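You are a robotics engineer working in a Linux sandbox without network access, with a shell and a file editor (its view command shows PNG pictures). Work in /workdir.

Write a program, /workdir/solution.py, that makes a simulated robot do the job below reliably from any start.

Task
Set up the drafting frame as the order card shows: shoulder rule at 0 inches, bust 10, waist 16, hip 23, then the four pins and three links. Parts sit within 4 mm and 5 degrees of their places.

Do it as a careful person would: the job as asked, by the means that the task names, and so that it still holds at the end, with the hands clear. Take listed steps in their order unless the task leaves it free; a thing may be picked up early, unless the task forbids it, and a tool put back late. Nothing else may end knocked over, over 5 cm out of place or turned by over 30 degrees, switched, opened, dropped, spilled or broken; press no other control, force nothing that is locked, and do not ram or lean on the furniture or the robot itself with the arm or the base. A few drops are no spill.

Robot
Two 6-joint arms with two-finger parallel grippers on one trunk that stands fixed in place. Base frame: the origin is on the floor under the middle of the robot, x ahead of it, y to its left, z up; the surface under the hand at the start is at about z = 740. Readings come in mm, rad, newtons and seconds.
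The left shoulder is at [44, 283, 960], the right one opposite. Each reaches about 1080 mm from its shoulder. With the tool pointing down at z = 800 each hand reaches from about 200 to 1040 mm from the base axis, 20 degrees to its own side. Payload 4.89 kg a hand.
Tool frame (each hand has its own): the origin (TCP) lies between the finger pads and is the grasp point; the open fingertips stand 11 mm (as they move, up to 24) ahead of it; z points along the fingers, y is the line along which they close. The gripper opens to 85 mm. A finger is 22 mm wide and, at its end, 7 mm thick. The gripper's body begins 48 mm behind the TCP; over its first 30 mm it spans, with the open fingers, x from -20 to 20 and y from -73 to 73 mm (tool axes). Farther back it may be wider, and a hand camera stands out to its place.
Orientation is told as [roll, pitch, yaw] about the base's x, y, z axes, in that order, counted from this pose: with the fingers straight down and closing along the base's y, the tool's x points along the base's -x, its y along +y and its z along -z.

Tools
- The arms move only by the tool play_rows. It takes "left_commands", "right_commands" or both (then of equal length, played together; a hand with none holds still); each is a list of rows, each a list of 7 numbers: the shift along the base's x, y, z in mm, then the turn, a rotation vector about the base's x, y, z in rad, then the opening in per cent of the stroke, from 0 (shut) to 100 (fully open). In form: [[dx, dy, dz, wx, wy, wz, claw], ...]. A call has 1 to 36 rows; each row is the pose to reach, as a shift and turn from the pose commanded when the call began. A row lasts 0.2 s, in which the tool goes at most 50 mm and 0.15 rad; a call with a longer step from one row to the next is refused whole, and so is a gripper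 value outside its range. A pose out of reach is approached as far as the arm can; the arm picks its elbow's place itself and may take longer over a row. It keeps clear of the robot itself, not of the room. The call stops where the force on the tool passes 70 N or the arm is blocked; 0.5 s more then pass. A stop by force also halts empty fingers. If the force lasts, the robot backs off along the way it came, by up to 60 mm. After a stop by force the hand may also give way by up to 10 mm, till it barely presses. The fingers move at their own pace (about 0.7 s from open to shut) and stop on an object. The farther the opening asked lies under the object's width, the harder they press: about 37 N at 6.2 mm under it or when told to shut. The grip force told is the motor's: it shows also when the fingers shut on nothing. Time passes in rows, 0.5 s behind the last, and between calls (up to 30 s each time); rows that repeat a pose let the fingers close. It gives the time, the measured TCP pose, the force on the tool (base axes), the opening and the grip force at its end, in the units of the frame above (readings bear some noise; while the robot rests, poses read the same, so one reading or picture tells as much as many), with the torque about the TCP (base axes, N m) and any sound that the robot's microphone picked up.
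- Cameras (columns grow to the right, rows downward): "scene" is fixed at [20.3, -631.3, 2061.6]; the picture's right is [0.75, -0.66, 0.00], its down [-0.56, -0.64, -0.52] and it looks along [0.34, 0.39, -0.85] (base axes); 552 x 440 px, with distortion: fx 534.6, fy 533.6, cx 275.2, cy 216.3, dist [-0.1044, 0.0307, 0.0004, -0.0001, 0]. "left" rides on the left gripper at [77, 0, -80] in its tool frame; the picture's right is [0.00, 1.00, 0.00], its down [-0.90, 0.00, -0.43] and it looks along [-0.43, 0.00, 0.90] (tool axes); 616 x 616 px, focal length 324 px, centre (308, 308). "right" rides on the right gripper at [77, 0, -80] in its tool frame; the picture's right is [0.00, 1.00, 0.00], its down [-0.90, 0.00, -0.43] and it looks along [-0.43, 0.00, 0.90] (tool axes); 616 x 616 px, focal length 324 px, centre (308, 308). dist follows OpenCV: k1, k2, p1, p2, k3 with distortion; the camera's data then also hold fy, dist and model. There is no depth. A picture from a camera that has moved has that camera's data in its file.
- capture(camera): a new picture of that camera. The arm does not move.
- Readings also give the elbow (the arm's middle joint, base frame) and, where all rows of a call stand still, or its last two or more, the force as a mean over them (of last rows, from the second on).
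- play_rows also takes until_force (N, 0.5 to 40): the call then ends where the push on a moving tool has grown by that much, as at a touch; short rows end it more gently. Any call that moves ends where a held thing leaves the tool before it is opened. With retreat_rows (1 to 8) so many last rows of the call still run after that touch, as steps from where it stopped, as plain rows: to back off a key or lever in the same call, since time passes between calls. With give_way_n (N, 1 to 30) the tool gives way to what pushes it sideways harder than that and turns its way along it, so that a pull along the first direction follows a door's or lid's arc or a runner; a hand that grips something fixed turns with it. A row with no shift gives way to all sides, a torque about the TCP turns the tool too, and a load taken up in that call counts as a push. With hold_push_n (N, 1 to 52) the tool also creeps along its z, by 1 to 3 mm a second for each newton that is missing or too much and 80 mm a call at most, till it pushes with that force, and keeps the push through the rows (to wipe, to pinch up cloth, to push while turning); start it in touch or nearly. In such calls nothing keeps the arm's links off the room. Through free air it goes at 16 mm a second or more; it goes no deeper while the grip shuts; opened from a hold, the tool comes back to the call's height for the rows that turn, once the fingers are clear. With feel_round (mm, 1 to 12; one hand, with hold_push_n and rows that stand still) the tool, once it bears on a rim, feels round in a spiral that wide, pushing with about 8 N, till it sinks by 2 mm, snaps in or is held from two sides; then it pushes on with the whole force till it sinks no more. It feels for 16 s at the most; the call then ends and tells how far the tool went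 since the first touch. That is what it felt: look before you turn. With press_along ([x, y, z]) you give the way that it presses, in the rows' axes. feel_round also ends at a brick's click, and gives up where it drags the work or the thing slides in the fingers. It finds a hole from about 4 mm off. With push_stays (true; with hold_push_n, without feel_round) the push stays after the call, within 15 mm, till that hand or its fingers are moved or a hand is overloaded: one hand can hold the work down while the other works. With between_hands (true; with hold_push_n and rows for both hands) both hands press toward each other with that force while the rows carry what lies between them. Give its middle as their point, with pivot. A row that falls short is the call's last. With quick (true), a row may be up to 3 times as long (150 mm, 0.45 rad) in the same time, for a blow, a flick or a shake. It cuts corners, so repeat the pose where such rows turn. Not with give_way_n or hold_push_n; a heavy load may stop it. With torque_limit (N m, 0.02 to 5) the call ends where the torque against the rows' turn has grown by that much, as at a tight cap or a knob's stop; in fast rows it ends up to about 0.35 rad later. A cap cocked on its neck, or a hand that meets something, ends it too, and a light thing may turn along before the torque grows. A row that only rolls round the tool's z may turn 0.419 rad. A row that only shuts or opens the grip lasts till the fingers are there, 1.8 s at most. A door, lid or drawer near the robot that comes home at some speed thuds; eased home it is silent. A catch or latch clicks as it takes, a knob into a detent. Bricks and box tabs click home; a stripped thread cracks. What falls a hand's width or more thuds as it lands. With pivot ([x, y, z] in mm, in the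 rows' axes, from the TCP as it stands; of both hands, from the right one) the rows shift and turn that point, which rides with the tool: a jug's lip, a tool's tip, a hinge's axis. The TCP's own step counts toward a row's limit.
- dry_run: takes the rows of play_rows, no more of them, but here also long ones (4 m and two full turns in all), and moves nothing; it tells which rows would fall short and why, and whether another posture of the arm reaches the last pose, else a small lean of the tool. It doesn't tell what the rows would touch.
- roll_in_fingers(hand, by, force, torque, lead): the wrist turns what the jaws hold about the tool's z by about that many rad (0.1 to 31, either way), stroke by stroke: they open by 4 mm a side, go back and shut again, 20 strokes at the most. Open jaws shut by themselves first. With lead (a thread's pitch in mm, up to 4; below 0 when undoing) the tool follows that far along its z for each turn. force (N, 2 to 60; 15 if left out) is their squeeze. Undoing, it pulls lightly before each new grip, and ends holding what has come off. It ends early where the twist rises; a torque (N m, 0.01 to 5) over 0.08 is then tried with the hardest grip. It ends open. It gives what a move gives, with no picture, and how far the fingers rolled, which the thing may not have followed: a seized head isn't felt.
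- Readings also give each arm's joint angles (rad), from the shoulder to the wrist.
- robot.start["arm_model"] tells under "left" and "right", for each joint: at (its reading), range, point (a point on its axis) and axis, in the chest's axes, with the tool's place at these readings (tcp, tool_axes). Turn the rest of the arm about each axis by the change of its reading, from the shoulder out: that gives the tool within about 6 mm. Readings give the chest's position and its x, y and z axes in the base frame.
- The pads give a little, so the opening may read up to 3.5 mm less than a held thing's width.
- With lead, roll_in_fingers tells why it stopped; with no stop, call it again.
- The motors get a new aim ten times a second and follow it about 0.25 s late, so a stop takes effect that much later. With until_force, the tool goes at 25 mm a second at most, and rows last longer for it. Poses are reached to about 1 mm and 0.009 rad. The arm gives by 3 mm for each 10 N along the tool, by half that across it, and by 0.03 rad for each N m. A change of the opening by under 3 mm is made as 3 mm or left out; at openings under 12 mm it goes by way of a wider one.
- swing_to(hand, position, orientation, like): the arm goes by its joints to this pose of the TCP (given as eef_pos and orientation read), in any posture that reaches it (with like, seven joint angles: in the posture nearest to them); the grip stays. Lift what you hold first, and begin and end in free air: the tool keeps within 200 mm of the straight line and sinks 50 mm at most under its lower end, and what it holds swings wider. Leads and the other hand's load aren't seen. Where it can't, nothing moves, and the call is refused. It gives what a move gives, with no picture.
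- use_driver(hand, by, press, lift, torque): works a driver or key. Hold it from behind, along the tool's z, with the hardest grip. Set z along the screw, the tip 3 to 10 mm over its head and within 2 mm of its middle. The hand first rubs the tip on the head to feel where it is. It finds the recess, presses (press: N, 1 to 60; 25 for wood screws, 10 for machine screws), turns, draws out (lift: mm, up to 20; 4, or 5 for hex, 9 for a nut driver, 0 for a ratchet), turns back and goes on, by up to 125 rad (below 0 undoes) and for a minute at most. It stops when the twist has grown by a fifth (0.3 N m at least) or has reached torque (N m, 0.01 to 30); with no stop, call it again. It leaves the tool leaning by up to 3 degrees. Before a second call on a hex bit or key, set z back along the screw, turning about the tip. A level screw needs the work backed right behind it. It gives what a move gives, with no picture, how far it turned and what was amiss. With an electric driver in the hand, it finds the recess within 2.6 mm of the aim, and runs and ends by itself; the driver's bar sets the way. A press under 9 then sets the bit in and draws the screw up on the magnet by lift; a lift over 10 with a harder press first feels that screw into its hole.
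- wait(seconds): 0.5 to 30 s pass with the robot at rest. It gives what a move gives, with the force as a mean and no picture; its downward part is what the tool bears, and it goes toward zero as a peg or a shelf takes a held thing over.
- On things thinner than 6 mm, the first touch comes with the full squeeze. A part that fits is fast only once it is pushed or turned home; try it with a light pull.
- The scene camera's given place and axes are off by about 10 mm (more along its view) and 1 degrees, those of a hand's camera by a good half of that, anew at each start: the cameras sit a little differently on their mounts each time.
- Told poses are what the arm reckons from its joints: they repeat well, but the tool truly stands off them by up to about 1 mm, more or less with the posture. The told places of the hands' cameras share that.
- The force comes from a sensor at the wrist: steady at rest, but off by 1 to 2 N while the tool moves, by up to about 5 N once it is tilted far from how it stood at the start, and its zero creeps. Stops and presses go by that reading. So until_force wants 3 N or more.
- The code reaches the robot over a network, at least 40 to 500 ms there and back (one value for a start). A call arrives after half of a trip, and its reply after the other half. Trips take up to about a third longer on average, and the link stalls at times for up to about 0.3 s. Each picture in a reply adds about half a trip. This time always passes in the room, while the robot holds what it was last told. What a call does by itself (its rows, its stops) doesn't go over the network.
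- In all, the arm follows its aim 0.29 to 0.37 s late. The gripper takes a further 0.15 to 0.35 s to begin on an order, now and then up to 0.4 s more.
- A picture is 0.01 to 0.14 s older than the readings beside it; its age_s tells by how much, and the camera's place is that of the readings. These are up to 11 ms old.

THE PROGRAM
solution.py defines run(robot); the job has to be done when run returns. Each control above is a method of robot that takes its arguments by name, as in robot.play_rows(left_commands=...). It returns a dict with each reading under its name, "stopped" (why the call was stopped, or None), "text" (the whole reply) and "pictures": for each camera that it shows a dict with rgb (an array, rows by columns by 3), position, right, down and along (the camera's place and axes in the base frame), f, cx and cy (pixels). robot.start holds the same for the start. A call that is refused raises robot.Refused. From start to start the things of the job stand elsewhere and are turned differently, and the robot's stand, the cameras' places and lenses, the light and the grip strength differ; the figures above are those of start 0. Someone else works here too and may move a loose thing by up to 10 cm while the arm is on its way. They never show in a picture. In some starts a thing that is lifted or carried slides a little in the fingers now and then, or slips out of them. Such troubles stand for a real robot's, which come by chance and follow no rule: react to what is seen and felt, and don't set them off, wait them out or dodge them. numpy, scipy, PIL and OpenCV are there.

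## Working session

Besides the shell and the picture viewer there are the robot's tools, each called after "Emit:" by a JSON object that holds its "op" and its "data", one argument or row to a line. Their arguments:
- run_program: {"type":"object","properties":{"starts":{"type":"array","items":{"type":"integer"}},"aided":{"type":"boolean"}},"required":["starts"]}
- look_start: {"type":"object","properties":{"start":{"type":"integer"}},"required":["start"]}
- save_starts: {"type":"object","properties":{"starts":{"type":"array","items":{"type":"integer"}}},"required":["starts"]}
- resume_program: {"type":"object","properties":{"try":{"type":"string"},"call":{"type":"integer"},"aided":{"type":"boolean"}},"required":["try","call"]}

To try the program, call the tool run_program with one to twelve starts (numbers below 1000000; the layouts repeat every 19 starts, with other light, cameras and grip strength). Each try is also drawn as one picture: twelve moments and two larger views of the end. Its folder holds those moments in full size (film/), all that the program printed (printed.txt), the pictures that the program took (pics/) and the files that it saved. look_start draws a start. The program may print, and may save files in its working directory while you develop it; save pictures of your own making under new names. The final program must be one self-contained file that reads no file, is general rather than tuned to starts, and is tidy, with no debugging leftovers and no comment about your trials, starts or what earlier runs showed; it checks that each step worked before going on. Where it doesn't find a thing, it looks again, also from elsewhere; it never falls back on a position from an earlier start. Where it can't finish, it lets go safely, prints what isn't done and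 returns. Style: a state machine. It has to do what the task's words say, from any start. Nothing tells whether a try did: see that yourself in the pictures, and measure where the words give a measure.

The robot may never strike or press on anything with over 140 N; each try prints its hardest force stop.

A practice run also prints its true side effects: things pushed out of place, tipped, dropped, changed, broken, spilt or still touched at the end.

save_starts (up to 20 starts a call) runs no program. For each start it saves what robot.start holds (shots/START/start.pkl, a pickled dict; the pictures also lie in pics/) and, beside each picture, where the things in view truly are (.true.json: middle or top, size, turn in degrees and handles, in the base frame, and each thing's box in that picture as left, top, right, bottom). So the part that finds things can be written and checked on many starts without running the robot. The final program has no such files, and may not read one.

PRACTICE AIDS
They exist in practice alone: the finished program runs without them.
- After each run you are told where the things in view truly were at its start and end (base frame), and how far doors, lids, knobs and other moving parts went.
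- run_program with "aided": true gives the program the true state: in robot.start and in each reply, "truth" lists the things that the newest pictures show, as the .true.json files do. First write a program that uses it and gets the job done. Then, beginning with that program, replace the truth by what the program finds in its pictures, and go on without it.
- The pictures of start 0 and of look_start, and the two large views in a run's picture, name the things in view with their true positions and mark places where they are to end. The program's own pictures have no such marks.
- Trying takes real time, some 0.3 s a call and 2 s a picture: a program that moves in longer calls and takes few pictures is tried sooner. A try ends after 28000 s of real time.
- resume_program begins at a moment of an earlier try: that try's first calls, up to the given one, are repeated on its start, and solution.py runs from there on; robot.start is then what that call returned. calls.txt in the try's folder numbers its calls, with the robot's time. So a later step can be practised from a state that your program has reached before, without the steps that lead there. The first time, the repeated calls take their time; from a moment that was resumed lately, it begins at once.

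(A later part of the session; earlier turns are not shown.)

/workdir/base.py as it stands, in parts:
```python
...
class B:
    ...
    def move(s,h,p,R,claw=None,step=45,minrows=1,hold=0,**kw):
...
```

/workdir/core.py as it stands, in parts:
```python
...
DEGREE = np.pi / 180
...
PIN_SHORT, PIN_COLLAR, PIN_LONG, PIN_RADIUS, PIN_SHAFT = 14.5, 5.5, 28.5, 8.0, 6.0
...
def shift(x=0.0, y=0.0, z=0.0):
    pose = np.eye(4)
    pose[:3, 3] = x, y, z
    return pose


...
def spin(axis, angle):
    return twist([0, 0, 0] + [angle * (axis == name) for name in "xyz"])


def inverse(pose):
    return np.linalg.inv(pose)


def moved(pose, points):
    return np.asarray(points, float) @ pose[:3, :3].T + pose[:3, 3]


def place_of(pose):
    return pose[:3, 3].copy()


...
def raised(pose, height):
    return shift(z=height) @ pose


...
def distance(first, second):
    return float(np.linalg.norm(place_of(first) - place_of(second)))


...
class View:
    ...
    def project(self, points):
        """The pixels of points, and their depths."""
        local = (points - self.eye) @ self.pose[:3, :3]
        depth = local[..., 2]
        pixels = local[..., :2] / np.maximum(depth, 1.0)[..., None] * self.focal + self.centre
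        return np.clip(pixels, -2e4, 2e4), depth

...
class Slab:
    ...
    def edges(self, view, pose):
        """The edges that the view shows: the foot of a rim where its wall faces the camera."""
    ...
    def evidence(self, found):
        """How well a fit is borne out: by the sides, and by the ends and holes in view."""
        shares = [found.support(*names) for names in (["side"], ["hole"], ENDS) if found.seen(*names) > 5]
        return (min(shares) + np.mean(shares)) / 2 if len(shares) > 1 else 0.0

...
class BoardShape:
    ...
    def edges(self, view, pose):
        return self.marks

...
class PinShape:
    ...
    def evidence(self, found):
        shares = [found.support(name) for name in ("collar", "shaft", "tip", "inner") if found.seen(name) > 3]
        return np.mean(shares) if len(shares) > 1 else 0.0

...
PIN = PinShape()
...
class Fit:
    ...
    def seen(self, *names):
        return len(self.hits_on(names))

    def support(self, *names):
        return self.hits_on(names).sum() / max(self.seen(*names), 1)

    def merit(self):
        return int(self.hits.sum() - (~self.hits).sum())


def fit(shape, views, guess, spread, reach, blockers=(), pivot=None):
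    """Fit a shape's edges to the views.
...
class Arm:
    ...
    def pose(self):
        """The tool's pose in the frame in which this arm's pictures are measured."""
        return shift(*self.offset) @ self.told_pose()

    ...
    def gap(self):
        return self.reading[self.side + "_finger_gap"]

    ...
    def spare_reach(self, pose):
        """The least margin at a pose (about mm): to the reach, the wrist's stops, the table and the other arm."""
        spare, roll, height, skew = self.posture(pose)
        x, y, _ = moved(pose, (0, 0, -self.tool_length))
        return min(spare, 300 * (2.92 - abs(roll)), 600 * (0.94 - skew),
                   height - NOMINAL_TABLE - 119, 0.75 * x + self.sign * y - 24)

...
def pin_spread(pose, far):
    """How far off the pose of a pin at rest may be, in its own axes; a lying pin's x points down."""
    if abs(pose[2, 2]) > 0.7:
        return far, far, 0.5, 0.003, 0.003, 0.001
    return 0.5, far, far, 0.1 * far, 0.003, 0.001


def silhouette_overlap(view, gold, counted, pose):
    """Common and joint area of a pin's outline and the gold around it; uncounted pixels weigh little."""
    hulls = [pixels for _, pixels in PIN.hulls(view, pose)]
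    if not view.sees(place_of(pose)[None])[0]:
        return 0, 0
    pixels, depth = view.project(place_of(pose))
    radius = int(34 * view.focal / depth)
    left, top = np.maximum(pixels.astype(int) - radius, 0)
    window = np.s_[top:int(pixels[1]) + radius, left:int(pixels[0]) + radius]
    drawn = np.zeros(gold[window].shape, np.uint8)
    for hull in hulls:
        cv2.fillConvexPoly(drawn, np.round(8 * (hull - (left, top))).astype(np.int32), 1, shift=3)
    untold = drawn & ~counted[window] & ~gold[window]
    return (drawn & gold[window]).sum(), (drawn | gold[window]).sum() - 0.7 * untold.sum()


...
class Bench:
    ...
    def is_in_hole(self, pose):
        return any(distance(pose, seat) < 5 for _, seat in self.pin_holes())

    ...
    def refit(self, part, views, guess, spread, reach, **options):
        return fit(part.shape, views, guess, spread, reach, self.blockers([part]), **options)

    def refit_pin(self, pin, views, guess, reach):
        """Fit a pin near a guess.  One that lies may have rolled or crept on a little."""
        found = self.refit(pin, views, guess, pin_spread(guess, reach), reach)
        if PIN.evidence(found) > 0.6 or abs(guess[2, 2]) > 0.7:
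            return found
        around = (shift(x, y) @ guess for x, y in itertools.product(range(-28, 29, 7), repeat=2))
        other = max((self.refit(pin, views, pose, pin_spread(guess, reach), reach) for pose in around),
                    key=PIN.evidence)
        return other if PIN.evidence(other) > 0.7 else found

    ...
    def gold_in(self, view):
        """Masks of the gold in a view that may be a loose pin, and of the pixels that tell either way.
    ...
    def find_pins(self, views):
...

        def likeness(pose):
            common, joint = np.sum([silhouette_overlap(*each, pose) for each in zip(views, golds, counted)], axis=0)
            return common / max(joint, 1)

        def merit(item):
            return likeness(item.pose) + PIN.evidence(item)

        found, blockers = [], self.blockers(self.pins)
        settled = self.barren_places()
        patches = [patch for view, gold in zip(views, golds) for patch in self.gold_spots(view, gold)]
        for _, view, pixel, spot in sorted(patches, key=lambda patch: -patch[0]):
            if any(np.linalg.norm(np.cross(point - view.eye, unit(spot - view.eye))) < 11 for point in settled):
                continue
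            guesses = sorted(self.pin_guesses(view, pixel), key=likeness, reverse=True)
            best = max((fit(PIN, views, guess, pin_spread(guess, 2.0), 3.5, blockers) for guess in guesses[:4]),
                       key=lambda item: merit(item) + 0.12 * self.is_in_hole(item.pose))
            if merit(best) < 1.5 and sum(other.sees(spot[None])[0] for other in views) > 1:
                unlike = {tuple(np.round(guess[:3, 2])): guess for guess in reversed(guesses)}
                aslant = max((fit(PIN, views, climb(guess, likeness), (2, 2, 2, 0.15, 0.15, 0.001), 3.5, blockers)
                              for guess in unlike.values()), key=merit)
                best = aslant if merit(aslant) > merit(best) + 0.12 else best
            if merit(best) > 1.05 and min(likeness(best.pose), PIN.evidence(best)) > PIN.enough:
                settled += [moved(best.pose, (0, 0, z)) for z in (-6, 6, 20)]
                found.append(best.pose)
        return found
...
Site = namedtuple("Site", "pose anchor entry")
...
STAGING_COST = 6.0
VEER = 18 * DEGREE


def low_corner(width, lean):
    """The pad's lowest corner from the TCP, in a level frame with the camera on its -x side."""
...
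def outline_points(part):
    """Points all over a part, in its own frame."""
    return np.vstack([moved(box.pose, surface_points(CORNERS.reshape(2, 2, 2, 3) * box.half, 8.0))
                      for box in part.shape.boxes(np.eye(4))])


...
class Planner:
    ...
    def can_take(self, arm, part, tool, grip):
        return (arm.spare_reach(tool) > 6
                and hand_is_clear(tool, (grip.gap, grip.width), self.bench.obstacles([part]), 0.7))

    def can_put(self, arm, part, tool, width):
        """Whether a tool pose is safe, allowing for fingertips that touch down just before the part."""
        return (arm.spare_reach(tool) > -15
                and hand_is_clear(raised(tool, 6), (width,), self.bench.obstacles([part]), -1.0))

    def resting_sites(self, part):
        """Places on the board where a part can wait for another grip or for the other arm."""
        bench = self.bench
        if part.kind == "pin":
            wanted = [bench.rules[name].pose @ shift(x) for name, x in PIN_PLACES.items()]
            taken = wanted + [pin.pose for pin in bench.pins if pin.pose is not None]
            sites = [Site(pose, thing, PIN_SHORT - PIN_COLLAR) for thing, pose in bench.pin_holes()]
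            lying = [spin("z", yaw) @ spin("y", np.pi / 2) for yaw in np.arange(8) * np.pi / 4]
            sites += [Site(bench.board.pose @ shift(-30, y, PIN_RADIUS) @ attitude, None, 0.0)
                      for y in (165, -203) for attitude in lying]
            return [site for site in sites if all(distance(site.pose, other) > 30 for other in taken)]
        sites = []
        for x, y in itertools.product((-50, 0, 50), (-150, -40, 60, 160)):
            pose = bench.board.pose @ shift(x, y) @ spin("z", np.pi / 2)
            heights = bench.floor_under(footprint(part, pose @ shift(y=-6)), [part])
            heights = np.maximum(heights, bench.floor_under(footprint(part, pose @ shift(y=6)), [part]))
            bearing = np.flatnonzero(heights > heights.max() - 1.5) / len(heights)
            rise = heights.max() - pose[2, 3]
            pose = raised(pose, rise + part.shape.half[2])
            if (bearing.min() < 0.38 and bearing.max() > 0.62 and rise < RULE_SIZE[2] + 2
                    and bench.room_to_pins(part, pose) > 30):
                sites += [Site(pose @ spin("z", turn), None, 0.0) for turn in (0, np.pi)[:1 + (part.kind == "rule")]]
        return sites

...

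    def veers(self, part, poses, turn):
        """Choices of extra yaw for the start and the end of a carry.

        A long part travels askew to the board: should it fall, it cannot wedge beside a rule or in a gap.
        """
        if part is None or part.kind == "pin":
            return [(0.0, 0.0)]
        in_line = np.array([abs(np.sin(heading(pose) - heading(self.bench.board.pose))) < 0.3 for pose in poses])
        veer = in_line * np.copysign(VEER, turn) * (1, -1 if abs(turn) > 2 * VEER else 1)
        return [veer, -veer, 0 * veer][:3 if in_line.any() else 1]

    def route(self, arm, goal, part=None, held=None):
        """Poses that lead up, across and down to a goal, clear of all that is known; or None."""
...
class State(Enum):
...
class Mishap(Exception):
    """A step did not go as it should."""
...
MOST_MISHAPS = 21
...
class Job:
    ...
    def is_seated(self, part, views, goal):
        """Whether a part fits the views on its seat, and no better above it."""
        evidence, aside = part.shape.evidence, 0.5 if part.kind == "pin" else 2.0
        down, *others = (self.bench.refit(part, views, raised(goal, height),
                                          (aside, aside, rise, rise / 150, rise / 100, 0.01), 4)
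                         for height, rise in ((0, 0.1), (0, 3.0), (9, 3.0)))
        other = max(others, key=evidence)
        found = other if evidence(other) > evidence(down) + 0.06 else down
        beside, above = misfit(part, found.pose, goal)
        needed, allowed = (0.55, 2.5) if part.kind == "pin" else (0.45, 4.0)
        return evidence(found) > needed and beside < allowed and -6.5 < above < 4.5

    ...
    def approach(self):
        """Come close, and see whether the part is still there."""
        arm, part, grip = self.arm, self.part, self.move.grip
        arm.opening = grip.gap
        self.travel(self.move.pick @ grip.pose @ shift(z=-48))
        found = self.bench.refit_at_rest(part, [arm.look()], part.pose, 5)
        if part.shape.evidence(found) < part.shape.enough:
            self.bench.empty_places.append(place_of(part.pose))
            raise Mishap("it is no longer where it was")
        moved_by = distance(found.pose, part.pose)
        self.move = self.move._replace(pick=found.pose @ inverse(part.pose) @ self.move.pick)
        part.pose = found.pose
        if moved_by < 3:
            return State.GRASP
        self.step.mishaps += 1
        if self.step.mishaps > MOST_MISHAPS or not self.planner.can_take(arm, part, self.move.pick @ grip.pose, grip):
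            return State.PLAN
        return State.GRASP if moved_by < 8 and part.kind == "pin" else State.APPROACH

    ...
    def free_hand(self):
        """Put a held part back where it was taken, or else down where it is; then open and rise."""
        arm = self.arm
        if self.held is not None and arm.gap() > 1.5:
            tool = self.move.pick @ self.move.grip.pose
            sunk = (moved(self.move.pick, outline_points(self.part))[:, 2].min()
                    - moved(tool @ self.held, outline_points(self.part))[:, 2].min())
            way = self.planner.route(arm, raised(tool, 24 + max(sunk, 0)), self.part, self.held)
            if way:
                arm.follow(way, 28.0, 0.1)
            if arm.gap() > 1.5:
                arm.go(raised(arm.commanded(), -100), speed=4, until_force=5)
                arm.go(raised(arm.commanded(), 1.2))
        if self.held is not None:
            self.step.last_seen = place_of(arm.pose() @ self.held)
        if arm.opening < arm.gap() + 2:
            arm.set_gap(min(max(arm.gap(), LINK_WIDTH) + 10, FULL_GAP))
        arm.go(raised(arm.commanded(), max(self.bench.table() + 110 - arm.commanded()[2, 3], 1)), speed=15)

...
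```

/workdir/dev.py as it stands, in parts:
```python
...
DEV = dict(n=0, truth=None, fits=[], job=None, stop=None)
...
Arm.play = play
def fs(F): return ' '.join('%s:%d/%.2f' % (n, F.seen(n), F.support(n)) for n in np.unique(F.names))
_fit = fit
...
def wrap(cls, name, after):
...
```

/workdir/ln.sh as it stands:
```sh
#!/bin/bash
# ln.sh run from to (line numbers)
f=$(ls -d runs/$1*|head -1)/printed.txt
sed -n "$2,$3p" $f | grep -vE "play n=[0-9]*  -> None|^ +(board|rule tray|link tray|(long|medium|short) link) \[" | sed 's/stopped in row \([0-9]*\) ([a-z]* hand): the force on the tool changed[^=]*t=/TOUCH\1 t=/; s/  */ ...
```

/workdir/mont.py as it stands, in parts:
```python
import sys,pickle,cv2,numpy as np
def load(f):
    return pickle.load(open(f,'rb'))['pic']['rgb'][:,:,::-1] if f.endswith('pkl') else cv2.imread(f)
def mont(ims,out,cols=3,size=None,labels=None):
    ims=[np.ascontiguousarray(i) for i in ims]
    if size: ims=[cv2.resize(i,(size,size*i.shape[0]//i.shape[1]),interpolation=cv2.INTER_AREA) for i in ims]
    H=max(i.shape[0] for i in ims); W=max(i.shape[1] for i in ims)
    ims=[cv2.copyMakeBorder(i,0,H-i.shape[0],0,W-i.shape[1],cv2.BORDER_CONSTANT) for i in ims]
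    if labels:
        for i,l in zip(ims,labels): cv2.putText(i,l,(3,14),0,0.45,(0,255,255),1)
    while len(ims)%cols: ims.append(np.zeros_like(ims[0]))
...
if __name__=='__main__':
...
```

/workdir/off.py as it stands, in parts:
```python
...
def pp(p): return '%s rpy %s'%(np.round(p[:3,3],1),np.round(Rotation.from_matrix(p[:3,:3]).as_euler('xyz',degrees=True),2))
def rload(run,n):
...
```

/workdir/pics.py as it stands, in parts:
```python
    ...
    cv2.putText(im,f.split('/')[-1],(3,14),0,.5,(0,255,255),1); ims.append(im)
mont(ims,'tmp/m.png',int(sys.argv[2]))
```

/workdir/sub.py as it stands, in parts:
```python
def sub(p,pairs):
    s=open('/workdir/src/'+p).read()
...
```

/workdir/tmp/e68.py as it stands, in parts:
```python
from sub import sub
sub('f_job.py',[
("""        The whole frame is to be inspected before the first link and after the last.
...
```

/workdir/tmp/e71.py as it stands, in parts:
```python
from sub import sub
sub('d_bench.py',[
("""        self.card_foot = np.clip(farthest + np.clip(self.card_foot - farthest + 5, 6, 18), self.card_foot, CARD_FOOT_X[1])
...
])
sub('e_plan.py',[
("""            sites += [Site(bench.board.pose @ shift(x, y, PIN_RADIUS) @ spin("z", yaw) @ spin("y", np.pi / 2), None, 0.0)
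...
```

```bash
cd /workdir; cat off.py; cat t30.py; sed -n '197,212p;339,372p' runs/027_start211/printed.txt | cut -c1-250
```

```text
import pickle,json,glob,cv2,numpy as np,time
import core as C
from core import *
from mont import mont
np.set_printoptions(suppress=True,linewidth=200,precision=2)
HE=pickle.load(open('tmp/he0.pkl','rb'))
def vload(f,side,corr=True):
    d=pickle.load(open(f,'rb')); v=View(d['pic'],d['r'].get(side+'_finger_gap',85.)); v.rgb=d['pic']['rgb']
    if corr: v.remount(twist(HE[side][:6]))
    return v
def draw(view,shape,pose,im=None,k=1,col=(0,255,0)):
    if im is None: im=cv2.resize(np.ascontiguousarray(view.image.astype(np.uint8)[:,:,::-1]),None,fx=k,fy=k,interpolation=cv2.INTER_CUBIC)
    for e in shape.edges(view,pose):
        if len(e.points)==0: continue
        px,d=view.project(moved(pose,e.points))
        for (u,v),dd in zip(px,d):
            if dd>10: cv2.circle(im,(int(round((u+.5)*k-.5)),int(round((v+.5)*k-.5))),0,col,-1)
    return im
def pp(p): return '%s rpy %s'%(np.round(p[:3,3],1),np.round(Rotation.from_matrix(p[:3,:3]).as_euler('xyz',degrees=True),2))
def rload(run,n):
    if not run.startswith('runs'): run=sorted(glob.glob('runs/%s*'%run))[0]
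    d=pickle.load(open('%s/v%03d.pkl'%(run,n),'rb')); pic=dict(d['pic']); pic['rgb']=cv2.imdecode(pic['jpg'],1)
    v=View(pic,d['gap']); v.told=d['told']; v.remount(d['corr']); v.d=d; v.rgb=pic['rgb']
    B=Bench(); named={t.name:t for t in B.things()}
    for name,pose,placed in d['things']:
        if name=='pin': t=Thing('pin','pin',PIN); B.pins.append(t)
        else: t=named[name]
        t.pose,t.placed=pose,placed
    v.B=B
    return v
def shape_of(B,name): return PIN if name=='pin' else next(t.shape for t in B.things() if t.name==name)
# pin finding benchmark: t30.py PREFIX... (env V=1 verbose, ONLY=n,n)
from off import *
import sys,re,os
def tru(v): return [t for t in v.d['truth'] or [] if 'width pin' in t['name']]
ALL=[]
tot=dict(want=0,good=0,rough=0,false=0,miss=0,t=0,n=0)
for run in sorted(sum((glob.glob('runs/'+p+'*') for p in sys.argv[1:]),[])):
    txt=open(run+'/printed.txt').read(); out=[]
    for m in list(re.finditer(r'\[view (\d+) \w+\]\n   \[view (\d+) \w+\]\n    update',txt)):
        if os.environ.get('ONLY') and m.group(1) not in os.environ['ONLY'].split(','): continue
        d=pickle.load(open('%s/v%03d.pkl'%(run,int(m.group(1))),'rb'))
        if 'pin' not in (d['step'] or ''): continue
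        vs=[rload(run,int(n)) for n in m.groups()]
        B=vs[0].B; B.pins=[p for p in B.pins if p.placed]; known=[place_of(p.pose) for p in B.pins]
        if B.link_tray.pose is None and vs[0].eye[1]<0: B.find_tray(B.link_tray,vs,moved(B.board.pose,(-20,-490,0)))
        t=time.time(); ps=B.find_pins(vs); tot['t']+=time.time()-t; tot['n']+=1
        T=[t for t in tru(vs[1]) if all(np.linalg.norm(t['centre']-k-(0,0,7))>5 for k in known)]
        want=[t for t in T if all(v.sees(np.array([t['centre']]))[0] and np.linalg.norm(v.eye-t['centre'])<420 for v in vs)]
        s=[]; hit=[]
        for p,le in zip(ps,[(0,0)]*9):
            c=moved(p,(0,0,7)); t=min(T,key=lambda t:np.linalg.norm(c-t['centre'])) if T else None
            e=np.linalg.norm(c-t['centre']) if T else 99; dt=abs(np.degrees(np.arccos(np.clip(p[2,2],-1,1)))-t['tilt']) if T else 0
            k='good' if e<3.5 and dt<12 else 'rough' if e<20 else 'false'; tot[k]+=1; ALL.append((k,*le,t in want))
            if k!='false': hit.append(t)
            if k!='good' or os.environ.get('V'): s.append('%s e%.0f t%.0f %.2f/%.2f%s'%(k,e,dt,*le,'' if t in want else '*'))
        for t in want:
            tot['want']+=1
            if t not in hit: tot['miss']+=1; s.append('miss%s/%d'%(list(map(int,t['centre'])),t['tilt']))
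        if s: out.append('%s:(%s)'%(m.group(1),', '.join(s)))
    if out: print(run[5:],' '.join(out),flush=True)
print(tot)
for w in (True,False):
    G=np.array([a[1:3] for a in ALL if a[0]=='good' and a[3]==w]); print(w,np.percentile(np.c_[G,G.sum(1)],(0,2,5,10,25,50),axis=0).T)
FIND shoulder pin t=184
   [view 43 right]
   [view 44 right]
    update 3.4s
       long link [ 602.  -320.2  759.7] r[-0.   0.   1.4]  TRUE [603.0, -320.0, 760.0] turn 1.0 tilt 0
       medium link [ 604.7 -420.5  759.6] r[ 0.  -0.   1.5]  TRUE [605.0, -420.0, 760.0] turn 1.0 tilt 0
       short link [ 603.4 -370.3  759.7] r[-0.  -0.   1.4]  TRUE [604.0, -370.0, 760.0] turn 1.0 tilt 0
    update 0.5s
       long link [ 602.  -320.2  759.7] r[-0.   0.   1.4]  TRUE [603.0, -320.0, 760.0] turn 1.0 tilt 0
       medium link [ 604.7 -420.5  759.6] r[ 0.  -0.   1.5]  TRUE [605.0, -420.0, 760.0] turn 1.0 tilt 0
       short link [ 603.4 -370.3  759.7] r[-0.  -0.   1.4]  TRUE [604.0, -370.0, 760.0] turn 1.0 tilt 0
       pin [ 665.6 -464.9  761.5] r[0.  0.  1.4] [ 0. -0.  1.] TRUE [666.0, -465.0, 768.0] turn 91.0 tilt 0
       pin [ 624.1 -511.8  754.3] r[-0.  0.  0.] [0. 0. 1.] TRUE [624.0, -511.0, 761.0] turn -105.0 tilt 0
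       pin [ 553.9 -510.5  754.5] r[-0.  0.  0.] [0. 0. 1.] TRUE [554.0, -510.0, 761.0] turn -4.0 tilt 0
       pin [ 416.8 -462.8  747.9] r[-178.7   90.   179.8] [ 1.   -0.03 -0.  ] TRUE [410.0, -461.0, 748.0] turn -91.0 tilt 90
PLAN shoulder pin t=194
PLAN hip pin t=289
    plan 4.8s pin cost 12.2 right grip [19.3  0.  13.5] r[180. -60. 180.] gap 32 pick [ 416.8 -462.8  747.9] r[180.  -90.   -1.4] place [ 485.9 -469.6  761.6] r[  0.    0.  -28.6] entry 9.0
APPROACH hip pin t=289
   [view 63 right]
    refit pin [ 415.5 -461.8  747.4] r[-0.1 90.  -1.7] collar:52/0.98 inner:35/0.89 shaft:14/0.00 tip:1/0.00 TRUE [410.0, -461.0, 748.0] turn -91.0 tilt 90
GRASP hip pin t=301
    play n=1  -> None t=302 tcp [ 448.  -462.3  800. ] err [0.  0.4 0.5] [4. 3. 8.] F [-0.2 -0.3 -1. ] gap 31.6
    play n=11 {'until_force': 6} -> None t=306 tcp [ 429.1 -461.8  767.3] err [0.1 0.3 0.7] [4. 3. 8.] F [ 0.   0.  -1.2] gap 31.6
    play n=2  -> None t=307 tcp [ 428.8 -461.8  766.6] err [-0.2  0.3 -0. ] [ 4.  3. -0.] F [-0.2  0.  -1. ] gap 15.5
    play n=5  -> None t=309 tcp [ 428.8 -461.6  792.8] err [-0.2  0.5  0.2] [ 4.  3. -0.] F [-0.4 -0.6 -2. ] gap 15.5
   [view 64 right]
    held  [-0.2  0.2  0.4] r[-0.2 37.3 -0.3] | world [ 415.7 -461.3  773.5] r[ -0.1 -52.8 178.3] | collar:27/0.74 inner:42/0.90 shaft:15/0.13 tip:7/0.14 19/0.74 TRUE [410.0, -461.0, 774.0] turn -91.0 tilt 90
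CARRY hip pin t=309
ALIGN hip pin t=316
   [view 65 right]
    held  [-0.1  0.   0.3] r[-0.2 37.4 -0.3] | world [ 485.9 -469.   780.5] r[ -0.1   0.  -28.4] | collar:27/0.78 inner:39/0.36 shaft:10/0.90 4/0.81 TRUE [491.0, -471.0, 776.0] turn 55.0 tilt 143
    site [-0.5  0.5 -0. ] r[ 0.  0. -0.] near end:17/1.00 side:21/1.00
    misfit [0.22 3.93] [ 0.2 -0.   3.9] r[-0.1  0.   0.2]
LOWER hip pin t=316
    play n=10 {'until_force': 6} -> stopped in row 4 (right hand): the force on the tool changed by as much as was asked; the commanded pose now lies on the row's line, as far along as the tool got t=318 tcp [ 492.4 -472.5  800.5] err [ 0.   0.7 18.6
   [view 66 right]
    held  [-0.2 -0.   0.4] r[-0.2 37.4 -0.3] | world [ 485.8 -469.   778.1] r[  0.    0.  -28.4] | collar:26/0.85 inner:39/0.51 shaft:10/0.80 19/0.78 TRUE [491.0, -471.0, 774.0] turn 55.0 tilt 141
    misfit [ 0.11 16.55] [ 0.1 -0.1 16.5] r[0.  0.  0.2]
    play n=1  -> None t=319 tcp [ 492.3 -472.4  803.3] err [-0.1  0.9  0.5] [-1. -1.  3.] F [-0.2  0.3 -1.3] gap 15.5
ALIGN hip pin t=319
   [view 67 right]
    held  [-0.1 -0.   0.4] r[-0.1 37.4 -0.3] | world [ 485.8 -468.9  781.1] r[  0.1   0.  -28.4] | collar:26/0.85 inner:39/0.49 shaft:10/0.70 19/0.75 TRUE [491.0, -471.0, 777.0] turn 55.0 tilt 141
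    site [-0.6  0.6 -0. ] r[ 0.  0. -0.] near end:17/1.00 side:21/1.00
    misfit [0.1  4.61] [ 0.1 -0.1  4.6] r[0.1 0.  0.2]
LOWER hip pin t=319
    play n=10 {'until_force': 6} -> stopped in row 4 (right hand): the force on the tool changed by as much as was asked; the commanded pose now lies on the row's line, as far along as the tool got t=321 tcp [ 492.5 -472.6  799.7] err [-0.   0.7 18.4
   [view 68 right]
    held  [-0.1  0.2  0.4] r[-0.2 37.5 -0.3] | world [ 486.  -468.8  777.5] r[ -0.   -0.  -28.4] | collar:26/0.81 inner:39/0.54 shaft:10/0.80 19/0.75 TRUE [491.0, -471.0, 773.0] turn 55.0 tilt 140
    misfit [ 0.25 15.96] [ 0.2  0.  16. ] r[-0.  -0.   0.1]
```

```bash
cd /workdir; cat > t50.py <<'E'
from off import *
def fs(F): return ' '.join('%s:%d/%.2f' % (n, F.seen(n), F.support(n)) for n in np.unique(F.names))
run='027_start211'
ims=[]
def crop(v,p,pose=None,half=45,S=400):
    px,d=v.project(np.array(p,float)); r=half*v.focal/d; k=S/(2*r)
    M=np.array([[k,0,S/2-k*px[0]],[0,k,S/2-k*px[1]]]); im=cv2.warpAffine(np.ascontiguousarray(v.rgb[:,:,::-1]),M,(S,S),flags=cv2.INTER_CUBIC)
    if pose is not None:
        for e in PIN.edges(v,pose):
            if len(e.points):
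                for u,w in v.project(moved(pose,e.points))[0]: cv2.circle(im,(int(k*u+M[0,2]),int(k*w+M[1,2])),1,(0,255,0),-1)
    return im
vs=[rload(run,43),rload(run,44)]
B=rload(run,63).B; pin=[p for p in B.pins if not p.placed][0]
for views in (vs,[rload(run,63)]):
    for flip in (0,np.pi):
        F=B.refit(pin,views,pin.pose@spin('x',flip),pin_spread(pin.pose,5),5); print(pp(F.pose),fs(F),PIN.evidence(F))
    for v in views: ims+=[crop(v,place_of(pin.pose)),crop(v,place_of(pin.pose),F.pose)]
for v in vs:
    B0=vs[0].B; g,c=B0.gold_in(v); v.rgb=np.dstack([g*255,c*100,c*100]).astype(np.uint8); ims.append(crop(v,place_of(pin.pose)))
mont(ims,'tmp/m.png',4)
E
python3 t50.py
```

```text
[ 416.7 -462.8  747.8] rpy [-179.13   89.98  179.47] collar:22/1.00 inner:28/0.71 shaft:26/0.23 tip:9/0.00 0.4862637362637363
[ 416.7 -462.8  747.8] rpy [  0.72  89.98 179.4 ] collar:22/1.00 inner:28/0.68 shaft:7/1.00 tip:6/1.00 0.9196428571428572
[ 415.5 -461.8  747.4] rpy [-0.11 89.99 -1.74] collar:52/0.98 inner:35/0.89 shaft:14/0.00 tip:1/0.00 0.6221611721611722
[ 415.4 -461.8  747.5] rpy [  0.39  90.   179.37] collar:45/0.98 inner:38/0.87 shaft:9/1.00 tip:3/0.67 0.9487329434697855
```

View /workdir/tmp/m.png

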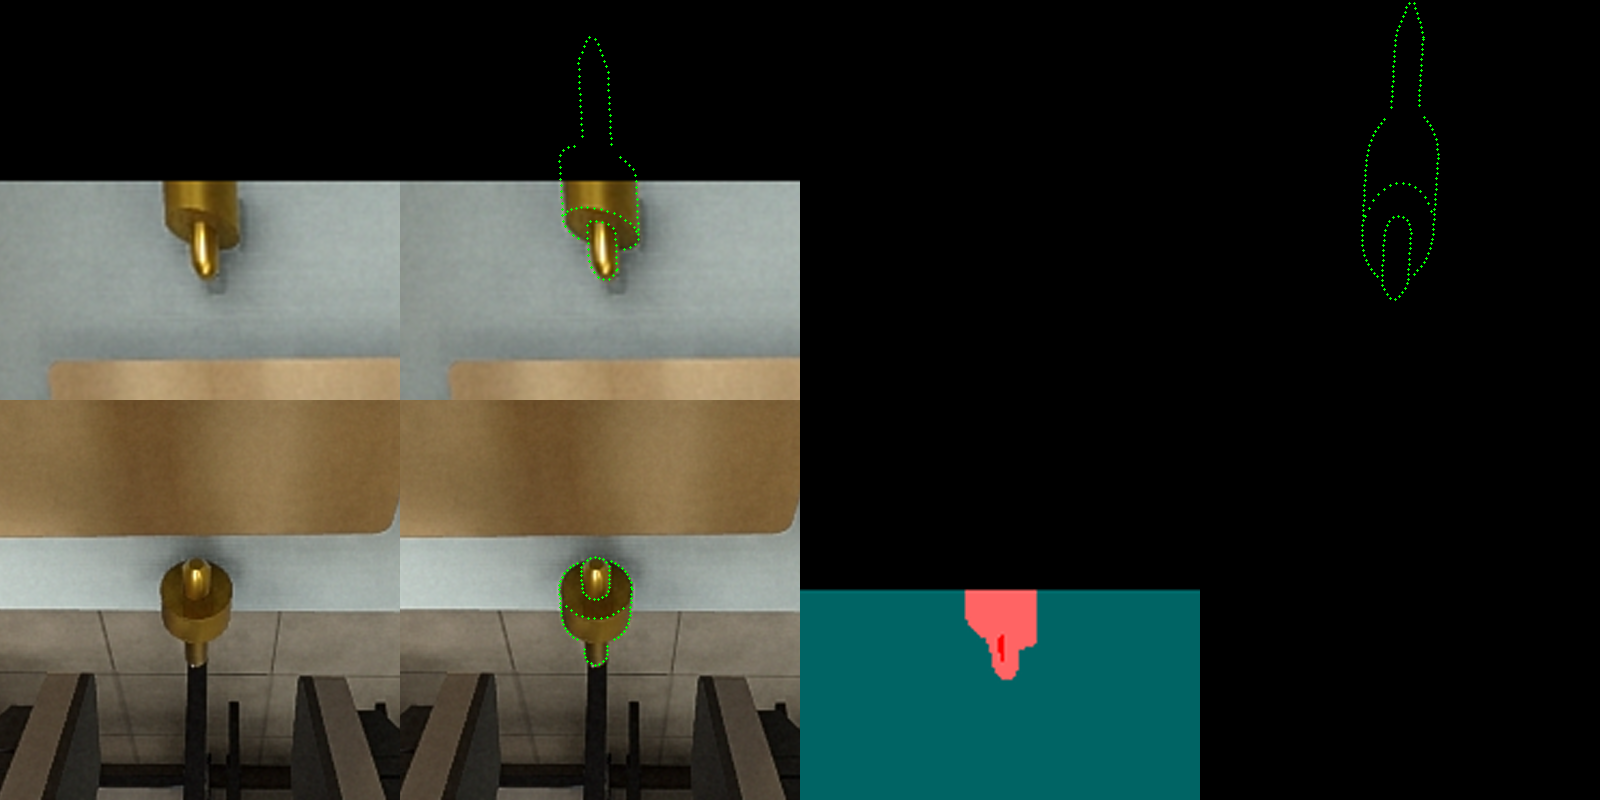

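```bash
cd /workdir; cat > t51.py <<'E'
import re,glob,numpy as np
rows=[]
for f in sorted(glob.glob('runs/0[012]*/printed.txt')):
    L=open(f).read().split('\n'); st=None; i=0
    while i<len(L):
        l=L[i]
        m=re.match(r'([A-Z]+) ',l)
        if m: st=m.group(1)
        if st in('VERIFY','INSPECT') and all(i+k<len(L) and L[i+k].startswith('    refit pin') for k in range(3)) and L[i+3].startswith('    misfit') and 'TRUE' in l:
            ev=[];col=[]
            for k in range(3):
                d={n:(int(a),float(b)) for n,a,b in re.findall(r'(\w+):(\d+)/([\d.]+)',L[i+k])}
                s=[b for a,b in d.values() if a>3]; ev.append(np.mean(s) if len(s)>1 else 0); col.append(d.get('collar',(0,0))[1])
            o=1+int(ev[2]>ev[1]); k=o if ev[o]>ev[0]+.06 else 0
            t=re.search(r'TRUE \[(.*?)\].*tilt (\d+)',l); c=np.array(eval(t.group(1))); p=np.array(list(map(float,re.search(r'\[(.*?)\]',l).group(1).split())))
            good=int(t.group(2))<8 and np.linalg.norm(c-p-(0,0,7))<4.5
            rows.append((good,ev[k],col[k],st,f[5:18],i)); i+=3
        i+=1
G=np.array([r[1:3] for r in rows if r[0] and r[1]>.55]); print(len(G),np.percentile(G,(0,.5,1,2,5,25,50),axis=0).T)
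for r in rows:
    if r[1]>.55 and (not r[0] or r[2]<.55): print(r)
E
python3 t51.py; df -h . | tail -1; du -sh runs
```

```text
728 [[0.62       0.65545    0.6709     0.6875     0.718375   0.8325
  0.89666667]
 [0.37       0.48       0.5        0.5254     0.57       0.79
  0.87      ]]
(np.True_, np.float64(0.875), 0.5, 'VERIFY', '011_start22/p', 464)
(np.True_, np.float64(0.8775), 0.51, 'VERIFY', '011_start28/p', 421)
(np.True_, np.float64(0.8775), 0.51, 'VERIFY', '011_start30/p', 501)
(np.True_, np.float64(0.8066666666666666), 0.49, 'VERIFY', '011_start36/p', 376)
(np.True_, np.float64(0.885), 0.54, 'VERIFY', '011_start36/p', 412)
(np.True_, np.float64(0.8825000000000001), 0.53, 'VERIFY', '011_start41/p', 465)
(np.True_, np.float64(0.8825000000000001), 0.53, 'VERIFY', '014_start20/p', 782)
(np.True_, np.float64(0.885), 0.54, 'VERIFY', '016_start100/', 500)
(np.True_, np.float64(0.8825000000000001), 0.53, 'VERIFY', '016_start101/', 667)
(np.True_, np.float64(0.87), 0.48, 'VERIFY', '016_start104/', 753)
(np.True_, np.float64(0.8433333333333334), 0.53, 'VERIFY', '016_start107/', 697)
(np.True_, np.float64(0.885), 0.54, 'VERIFY', '016_start107/', 728)
(np.True_, np.float64(0.67), 0.48, 'VERIFY', '018_start116/', 571)
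(np.True_, np.float64(0.74), 0.53, 'INSPECT', '018_start116/', 2035)
(np.True_, np.float64(0.8825000000000001), 0.53, 'VERIFY', '018_start116/', 2361)
(np.True_, np.float64(0.885), 0.54, 'VERIFY', '019_start117/', 739)
(np.True_, np.float64(0.8674999999999999), 0.5, 'VERIFY', '020_start118/', 720)
(np.True_, np.float64(0.885), 0.54, 'VERIFY', '020_start120/', 527)
(np.True_, np.float64(0.88), 0.52, 'VERIFY', '020_start121/', 801)
(np.True_, np.float64(0.875), 0.5, 'VERIFY', '020_start122/', 499)
(np.True_, np.float64(0.875), 0.5, 'VERIFY', '020_start124/', 728)
(np.True_, np.float64(0.8775), 0.51, 'VERIFY', '021_start125/', 772)
(np.True_, np.float64(0.8625), 0.51, 'VERIFY', '021_start126/', 454)
(np.True_, np.float64(0.7333333333333334), 0.37, 'VERIFY', '021_start126/', 637)
(np.True_, np.float64(0.68), 0.44, 'VERIFY', '021_start127/', 473)
(False, np.float64(0.6166666666666667), 0.82, 'VERIFY', '021_start132/', 980)
(np.False_, np.float64(0.885), 0.91, 'INSPECT', '021_start132/', 1093)
(False, np.float64(0.6533333333333333), 0.29, 'VERIFY', '027_start211/', 452)
(np.True_, np.float64(0.86), 0.44, 'VERIFY', '027_start211/', 567)
(np.True_, np.float64(0.885), 0.54, 'VERIFY', '027_start211/', 598)
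/dev/vda        252G   19G   63G  23% /
17G	runs
```

```bash
cd /workdir; W=230 ./ln.sh 021_start132 965 1000;  W=230 ./ln.sh 021_start132 1090 1100
```

```text
 site [-1 -0.8 0.3] r[0 0 -0] hole:28/0.86 near end:14/0.86 side:65/0.95
 misfit [1.09 -0.67] [0.5 1 -0.7] r[-0.2 0 -0.1]
 [view 149 right]
 held [-0.6 0 -0.5] r[0.1 -1.9 -0.1] | world [752.5 -386.3 784.1] r[-0.3 0.1 -59 ] | collar:23/0.70 inner:39/1.00 shaft:12/0.92 tip:5/0.80 1/0.85 T [754, -388, 793] turn -13.0 tilt 2
 site [-0.4 -0.3 0.6] r[0 0 -0] hole:31/0.90 near end:14/0.93 side:63/0.94
 misfit [0.78 -1.08] [-0.6 -0.4 -1.1] r[-0.3 0.1 -0.1]
LOWER waist pin t=747
 play n=8 {'until_force': 6} -> TOUCH8 t=750 tcp [763.4 -403.6 786.1] err [0.4 0.1 3.6] [-2 4 -1] F [1.2 1.3 2.2] gap 15.6
 [view 150 right]
 held [-0.5 0 -0.5] r[0 -2 -0.1] | world [752.8 -386.3 772.9] r[-0.3 0 -58.9] | collar:22/0.27 inner:39/1.00 shaft:12/1.00 tip:5/1.00 1/0.82 T [754, -388, 782] turn -13.0 tilt 2
 misfit [0.58 2.69] [-0.5 -0.2 2.7] r[-0.3 0 -0.1]
RELEASE waist pin t=750
VERIFY waist pin t=755
 [view 151 right]
 site [-0.5 -0.5 0.7] r[0 0 -0] hole:33/0.91 near end:14/1.00 side:58/0.91
 refit pin [751.4 -385.3 770.3] r[0 0 -58.8] collar:45/0.82 inner:28/0.36 shaft:6/0.67 T [751, -385, 778] turn -12.0 tilt 14
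 refit pin [752.1 -386.1 774.2] r[0.8 1.7 -58.8] collar:45/0.76 inner:27/0.41 shaft:4/0.50 T [751, -385, 778] turn -12.0 tilt 14
 refit pin [752.5 -386.8 780.3] r[1.7 -5.3 -58.9] collar:48/0.44 inner:33/0.82 shaft:8/0.62 tip:3/0.33 T [751, -385, 778] turn -12.0 tilt 14
 misfit [2.03 0.02] [-1.9 -0.7 0 ] r[0 0 -0]
PLAN waist pin t=755
 plan 0.0s pin cost 0.4 right grip [0 0 19.8] r[180 0 180] gap 32 pick [753.7 -386.8 769.6] r[0 0 -13.8] place [801.5 -208.8 769.6] r[0 0 0.9] entry 9.0
APPROACH waist pin t=755
 [view 152 right]
 refit pin [755.6 -386 769.7] r[0 0 -58.8] collar:47/0.68 inner:32/0.19 shaft:10/0.00 tip:7/0.00 T [751, -385, 778] turn -12.0 tilt 14
waist pin: it is no longer where it was
RECOVER waist pin t=759
FIND waist pin t=762
 [view 153 right]
 [view 154 right]
 update 0.3s
 pin [679.1 -83.7 762.5] r[0.1 90 -158.7] [-0.93 -0.36 0 ] T [751, -385, 778] turn -12.0 tilt 14
 update 0.8s
 refit pin [797.3 196 772 ] r[0.7 -0.3 0.5] collar:78/0.90 inner:60/0.88 shaft:13/0.69 T [796, 196, 776] turn -51.0 tilt 0
 refit pin [797.2 195.8 782.9] r[-0.3 -0.4 0.5] collar:76/0.62 inner:57/0.47 shaft:5/0.40 tip:1/0.00 T [796, 196, 776] turn -51.0 tilt 0
 misfit [0.29 -0.04] [0.3 0.1 0 ] r[0 0 0]
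 site [-0.5 -0.1 1.3] r[0 0 -0] far end:14/1.00 hole:143/0.99 side:153/0.97
 refit pin [849.7 -55.5 773.5] r[0 0 1] collar:57/0.91 inner:55/0.98 shaft:15/0.87 tip:9/0.78 T [850, -56, 776] turn 9.0 tilt 0
 refit pin [850.1 -56 772.4] r[-0.3 -0.9 1 ] collar:57/0.95 inner:54/1.00 shaft:16/0.75 tip:8/0.75 T [850, -56, 776] turn 9.0 tilt 0
 refit pin [850.1 -55.9 782.6] r[0.2 0.1 1 ] collar:60/0.67 inner:55/0.51 shaft:18/0.44 tip:9/0.22 T [850, -56, 776] turn 9.0 tilt 0
 misfit [0.6 -0.03] [-0.4 0.4 0 ] r[0 0 0]
 [view 167 right]
 [view 168 right]
 refit waist rule [726.6 -210 759.7] r[0 0.1 0.7] far end:28/1.00 hole:154/0.97 side:255/0.95 T [727, -211, 759] turn -89.0 tilt 0
```

```bash
cd /workdir; cat > tmp/e72.py <<'E'
from sub import sub
sub('d_bench.py',[
('''        """Fit a pin near a guess.  One that lies may have rolled or crept on a little."""
        found = self.refit(pin, views, guess, pin_spread(guess, reach), reach)
        if PIN.evidence(found) > 0.6 or abs(guess[2, 2]) > 0.7:
            return found
''','''        """Fit a pin near a guess.  One that lies may point the other way, or have rolled on a little."""
        found = self.refit(pin, views, guess, pin_spread(guess, reach), reach)
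        if abs(guess[2, 2]) > 0.7:
            return found
        other = self.refit(pin, views, end_for_end(found.pose), pin_spread(guess, reach), reach)
        if PIN.evidence(other) > max(PIN.evidence(found) + 0.2, 0.7):
            return other
        if PIN.evidence(found) > 0.6:
            return found
'''),
('''def silhouette_overlap(''','''def end_for_end(pose):
    """A lying pin's pose, turned round about its collar."""
    return pose @ spin("x", np.pi)


def silhouette_overlap('''),
('''            best = max((fit(PIN, views, guess, pin_spread(guess, 2.0), 3.5, blockers) for guess in guesses[:4]),
                       key=lambda item: merit(item) + 0.12 * self.is_in_hole(item.pose))
''','''            best = max(map(fitted, guesses[:4]), key=lambda item: merit(item) + 0.12 * self.is_in_hole(item.pose))
            if abs(best.pose[2, 2]) < 0.7:
                best = max(best, fitted(end_for_end(best.pose)), key=merit)
'''),
('''        found, blockers = [], self.blockers(self.pins)
''','''        def fitted(guess):
            return fit(PIN, views, guess, pin_spread(guess, 2.0), 3.5, blockers)

        found, blockers = [], self.blockers(self.pins)
'''),
])
sub('f_job.py',[
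('''        needed, allowed = (0.55, 2.5) if part.kind == "pin" else (0.45, 4.0)
''','''        needed, allowed = (0.55 if views[1:] else 0.7, 2.5) if part.kind == "pin" else (0.45, 4.0)
'''),
('''        moved_by = distance(found.pose, part.pose)
''','''        moved_by, turned_round = distance(found.pose, part.pose), found.pose[:3, 2] @ part.pose[:3, 2] < 0
'''),
('''        if moved_by < 3:
            return State.GRASP
        self.step.mishaps += 1
        if self.step.mishaps > MOST_MISHAPS or not self.planner.can_take(arm, part, self.move.pick @ grip.pose, grip):
            return State.PLAN
''','''        if moved_by < 3 and not turned_round:
            return State.GRASP
        self.step.mishaps += 1
        if (turned_round or self.step.mishaps > MOST_MISHAPS
                or not self.planner.can_take(arm, part, self.move.pick @ grip.pose, grip)):
            return State.PLAN
'''),
('''        """Put a held part back where it was taken, or else down where it is; then open and rise."""
        arm = self.arm
        if self.held is not None and arm.gap() > 1.5:
            tool = self.move.pick @ self.move.grip.pose
            sunk = (moved(self.move.pick, outline_points(self.part))[:, 2].min()
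                    - moved(tool @ self.held, outline_points(self.part))[:, 2].min())
            way = self.planner.route(arm, raised(tool, 24 + max(sunk, 0)), self.part, self.held)
            if way:
''','''        """Put a held part down in a safe place, or else where it is; then open and rise."""
        arm = self.arm
        if self.held is not None and arm.gap() > 1.5:
            way = self.planner.way_back(self.move, self.part, self.held)
            if way:
'''),
])
sub('e_plan.py',[
('''                      for y in (165, -203) for attitude in lying]
''','''                      for y in BAYS for attitude in lying]
'''),
('''            sites += [Site(bench.board.pose @ shift(-30, y, PIN_RADIUS) @ attitude, None, 0.0)
                      for y in BAYS for attitude in lying]
''','''            sites += [Site(bench.board.pose @ shift(*bay, PIN_RADIUS) @ attitude, None, 0.0)
                      for bay in BAYS for attitude in lying]
'''),
('''VEER = 18 * DEGREE
''','''VEER = 18 * DEGREE
# Places on the cloth between the rules, from which a pin cannot roll far.
BAYS = ((-30, 165), (-30, -203))
'''),
('''    def veers(self, part, poses, turn):''','''    def way_back(self, move, part, held):
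        """A way to just above where a move's part can be put down after a mishap, or None.

        That is where it was taken; but a pin that would not stand there in a hole goes to a bay.
        """
        bench, points = self.bench, outline_points(part)
        tool = move.pick @ move.grip.pose
        bottom = moved(tool @ held, points)[:, 2].min()
        ends = [raised(tool, 24 + max(moved(move.pick, points)[:, 2].min() - bottom, 0))]
        if part.kind == "pin" and not (bench.is_in_hole(tool @ held) and (tool @ held)[2, 2] > 0.99):
            middle = place_of(tool @ held)
            bays = moved(bench.board.pose, [(*bay, 24 + middle[2] - bottom) for bay in BAYS])
            over = [shift(*bay) @ spin("z", yaw) @ shift(*-middle) @ tool
                    for bay in bays[::move.arm.sign] for yaw in (0, 0.6, -0.6, 1.2, -1.2)]
            ends = [end for end in over if move.arm.spare_reach(end) > 6
                    and self.can_put(move.arm, part, raised(end, -24), move.grip.gap)] + ends
        return next(filter(None, (self.route(move.arm, end, part, held) for end in ends)), None)

    def veers(self, part, poses, turn):'''),
])
E
PYTHONPATH=. python3 tmp/e72.py; cp core.py tmp/core_old.py; python3 build.py dev.py >/dev/null; (time python3 t30.py 027 021 020 016 > tmp/t30_new.txt) 2>&1 | grep real; tail -40 tmp/t30_new.txt | cut -c1-250
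```

```text
real	2m21.288s
016_start103 97:(false e1418 t1 0.00/0.00*) 100:(false e1548 t3 0.00/0.00*)
016_start104 80:(rough e4 t0 0.00/0.00*) 90:(rough e4 t0 0.00/0.00) 99:(rough e4 t0 0.00/0.00)
016_start106 74:(miss[841, -66, 776]/0)
020_start121 78:(rough e4 t0 0.00/0.00)
020_start123 140:(rough e5 t0 0.00/0.00*)
021_start128 110:(rough e4 t0 0.00/0.00*)
021_start131 92:(miss[974, -328, 748]/90) 120:(rough e8 t0 0.00/0.00*) 122:(miss[974, -328, 748]/90) 126:(miss[974, -328, 748]/90) 140:(miss[974, -328, 748]/90) 144:(miss[974, -328, 748]/90) 158:(miss[974, -328, 748]/90) 162:(miss[974, -328, 748]/90)
021_start132 67:(false e92 t0 0.00/0.00) 117:(rough e7 t16 0.00/0.00)
021_start134 53:(false e128 t90 0.00/0.00)
021_start135 86:(rough e5 t9 0.00/0.00)
{'want': 209, 'good': 236, 'rough': 9, 'false': 4, 'miss': 44, 't': 127.52548742294312, 'n': 296}
True [[0. 0. 0. 0. 0. 0.]
 [0. 0. 0. 0. 0. 0.]
 [0. 0. 0. 0. 0. 0.]]
False [[0. 0. 0. 0. 0. 0.]
 [0. 0. 0. 0. 0. 0.]
 [0. 0. 0. 0. 0. 0.]]
```

```bash
cd /workdir; cat build.py | head -30; diff -q core.py tmp/core_old.py; python3 build.py; diff -q core.py tmp/core_old.py; grep -c end_for_end core.py;  python3 t30.py 027 021 020 016 > tmp/t30_new2.txt; diff tmp/t30_new.txt tmp/t30_new2.txt | cut -c1-300
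```

```text
import sys,glob
src=''.join(open(f).read().rstrip('\n')+'\n\n' for f in sorted(glob.glob('/workdir/src/[a-y]_*.py'))).rstrip('\n')+'\n'
open('/workdir/core.py','w').write(src)
if len(sys.argv)>1:
    tail=''.join(open(f).read() for f in sys.argv[1:] if f!='final')
    open('/workdir/solution.py','w').write(src+tail)
Files core.py and tmp/core_old.py differ
Files core.py and tmp/core_old.py differ
3
11c11
< {'want': 209, 'good': 236, 'rough': 9, 'false': 4, 'miss': 44, 't': 127.52548742294312, 'n': 296}
---
> {'want': 209, 'good': 236, 'rough': 9, 'false': 4, 'miss': 44, 't': 120.32266211509705, 'n': 296}
```

```bash
cd /workdir; cat > t52.py <<'E'
from off import *
import re,sys
n=0
for run in sorted(sum((glob.glob('runs/'+p+'*') for p in sys.argv[1:]),[])):
    try: txt=open(run+'/printed.txt').read()
    except: continue
    for m in re.finditer(r'APPROACH \w+ pin t=\d+\n   \[view (\d+) \w+\]',txt):
        v=rload(run,int(m.group(1))); B=v.B
        loose=[p for p in B.pins if not p.placed and p.pose is not None]
        tip=moved(v.tool,(0,0,70)); pin=min(loose,key=lambda p:np.linalg.norm(place_of(p.pose)-tip))
        if abs(pin.pose[2,2])>.7: continue
        n+=1
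        F=B.refit_pin(pin,[v],pin.pose,5)
        a=B.refit(pin,[v],pin.pose,pin_spread(pin.pose,5),5); b=B.refit(pin,[v],end_for_end(a.pose),pin_spread(pin.pose,5),5)
        T=[t for t in v.d['truth'] or [] if 'width pin' in t['name']]
        e=lambda p:min([np.linalg.norm(moved(p,(0,0,7))-t['centre']) for t in T]+[99])
        flip=F.pose[:3,2]@pin.pose[:3,2]<0
        if flip or PIN.evidence(b)>PIN.evidence(a)-.1: print(run[5:],m.group(1),'flip' if flip else '','%.2f %.2f'%(PIN.evidence(a),PIN.evidence(b)),'err %.1f %.1f'%(e(a.pose),e(b.pose)))
print(n)
E
python3 t52.py 011 014 016 017 018 019 020 021 027
```

```text
011_start21 178  0.37 0.40 err 13.5 4.5
011_start32 96  0.71 0.69 err 0.8 13.9
011_start32 128  0.52 0.47 err 32.4 26.1
011_start32 143  0.47 0.43 err 35.4 29.0
011_start32 190  0.48 0.43 err 33.1 26.5
011_start48 73  0.67 0.62 err 1.5 15.8
016_start101 83  0.49 0.45 err 1.7 15.4
016_start104 98  0.20 0.28 err 39.3 28.5
016_start106 99  0.73 0.80 err 0.2 14.1
017_start115 81  0.00 0.00 err 64.9 63.9
017_start115 94  0.02 0.42 err 41.3 28.4
017_start115 97  0.20 0.43 err 20.4 4.4
017_start115 102  0.23 0.46 err 14.5 0.9
017_start115 105  0.21 0.47 err 9.9 5.7
018_start116 192  0.27 0.41 err 12.2 2.9
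020_start118 99  0.00 0.00 err 72.3 72.2
020_start123 139  0.09 0.10 err 73.5 62.9
021_start126 133  0.06 0.17 err 37.7 29.9
021_start128 133  0.55 0.53 err 2.7 16.7
021_start132 135  0.56 0.58 err 2.4 17.0
021_start132 169  0.63 0.55 err 1.4 15.3
021_start134 110  0.85 0.75 err 1.5 15.6
021_start135 119  0.49 0.46 err 2.6 16.9
021_start135 136  0.65 0.71 err 0.9 15.5
027_start211 63 flip 0.62 0.87 err 12.5 2.4
152
```

```bash
cd /workdir; cat > stress2.py <<'E'

# ======================= STRESS 2: give up held parts on purpose to practise putting them down
_align = Job.align
def align(self):
    rng = DEV.setdefault('rng2', np.random.default_rng(int(abs(self.bench.board.pose[0, 3]) * 1000)))
    n = DEV.setdefault('giveups', {})
    if n.get(self.step.name, 0) >= 1 or rng.random() > dict(pin=0.75, rule=0.15, link=0.2)[self.part.kind]:
        return _align(self)
    n[self.step.name] = n.get(self.step.name, 0) + 1
    if self.part.kind == 'pin' and rng.random() < 0.6: self.held = self.held @ spin('y', 0.16)
    self.step.mishaps -= 1
    raise Mishap('GIVEN UP')
Job.align = align
wrap(Planner, 'way_back', lambda s, r, t, move, part, held: print('back: %s' % part.name, r and not isinstance(r, str) and pp(inverse(s.bench.board.pose) @ r[-1] @ held), '%.1fs' % t))
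E
python3 build.py dev.py stress2.py
```

```text
(no output)
```

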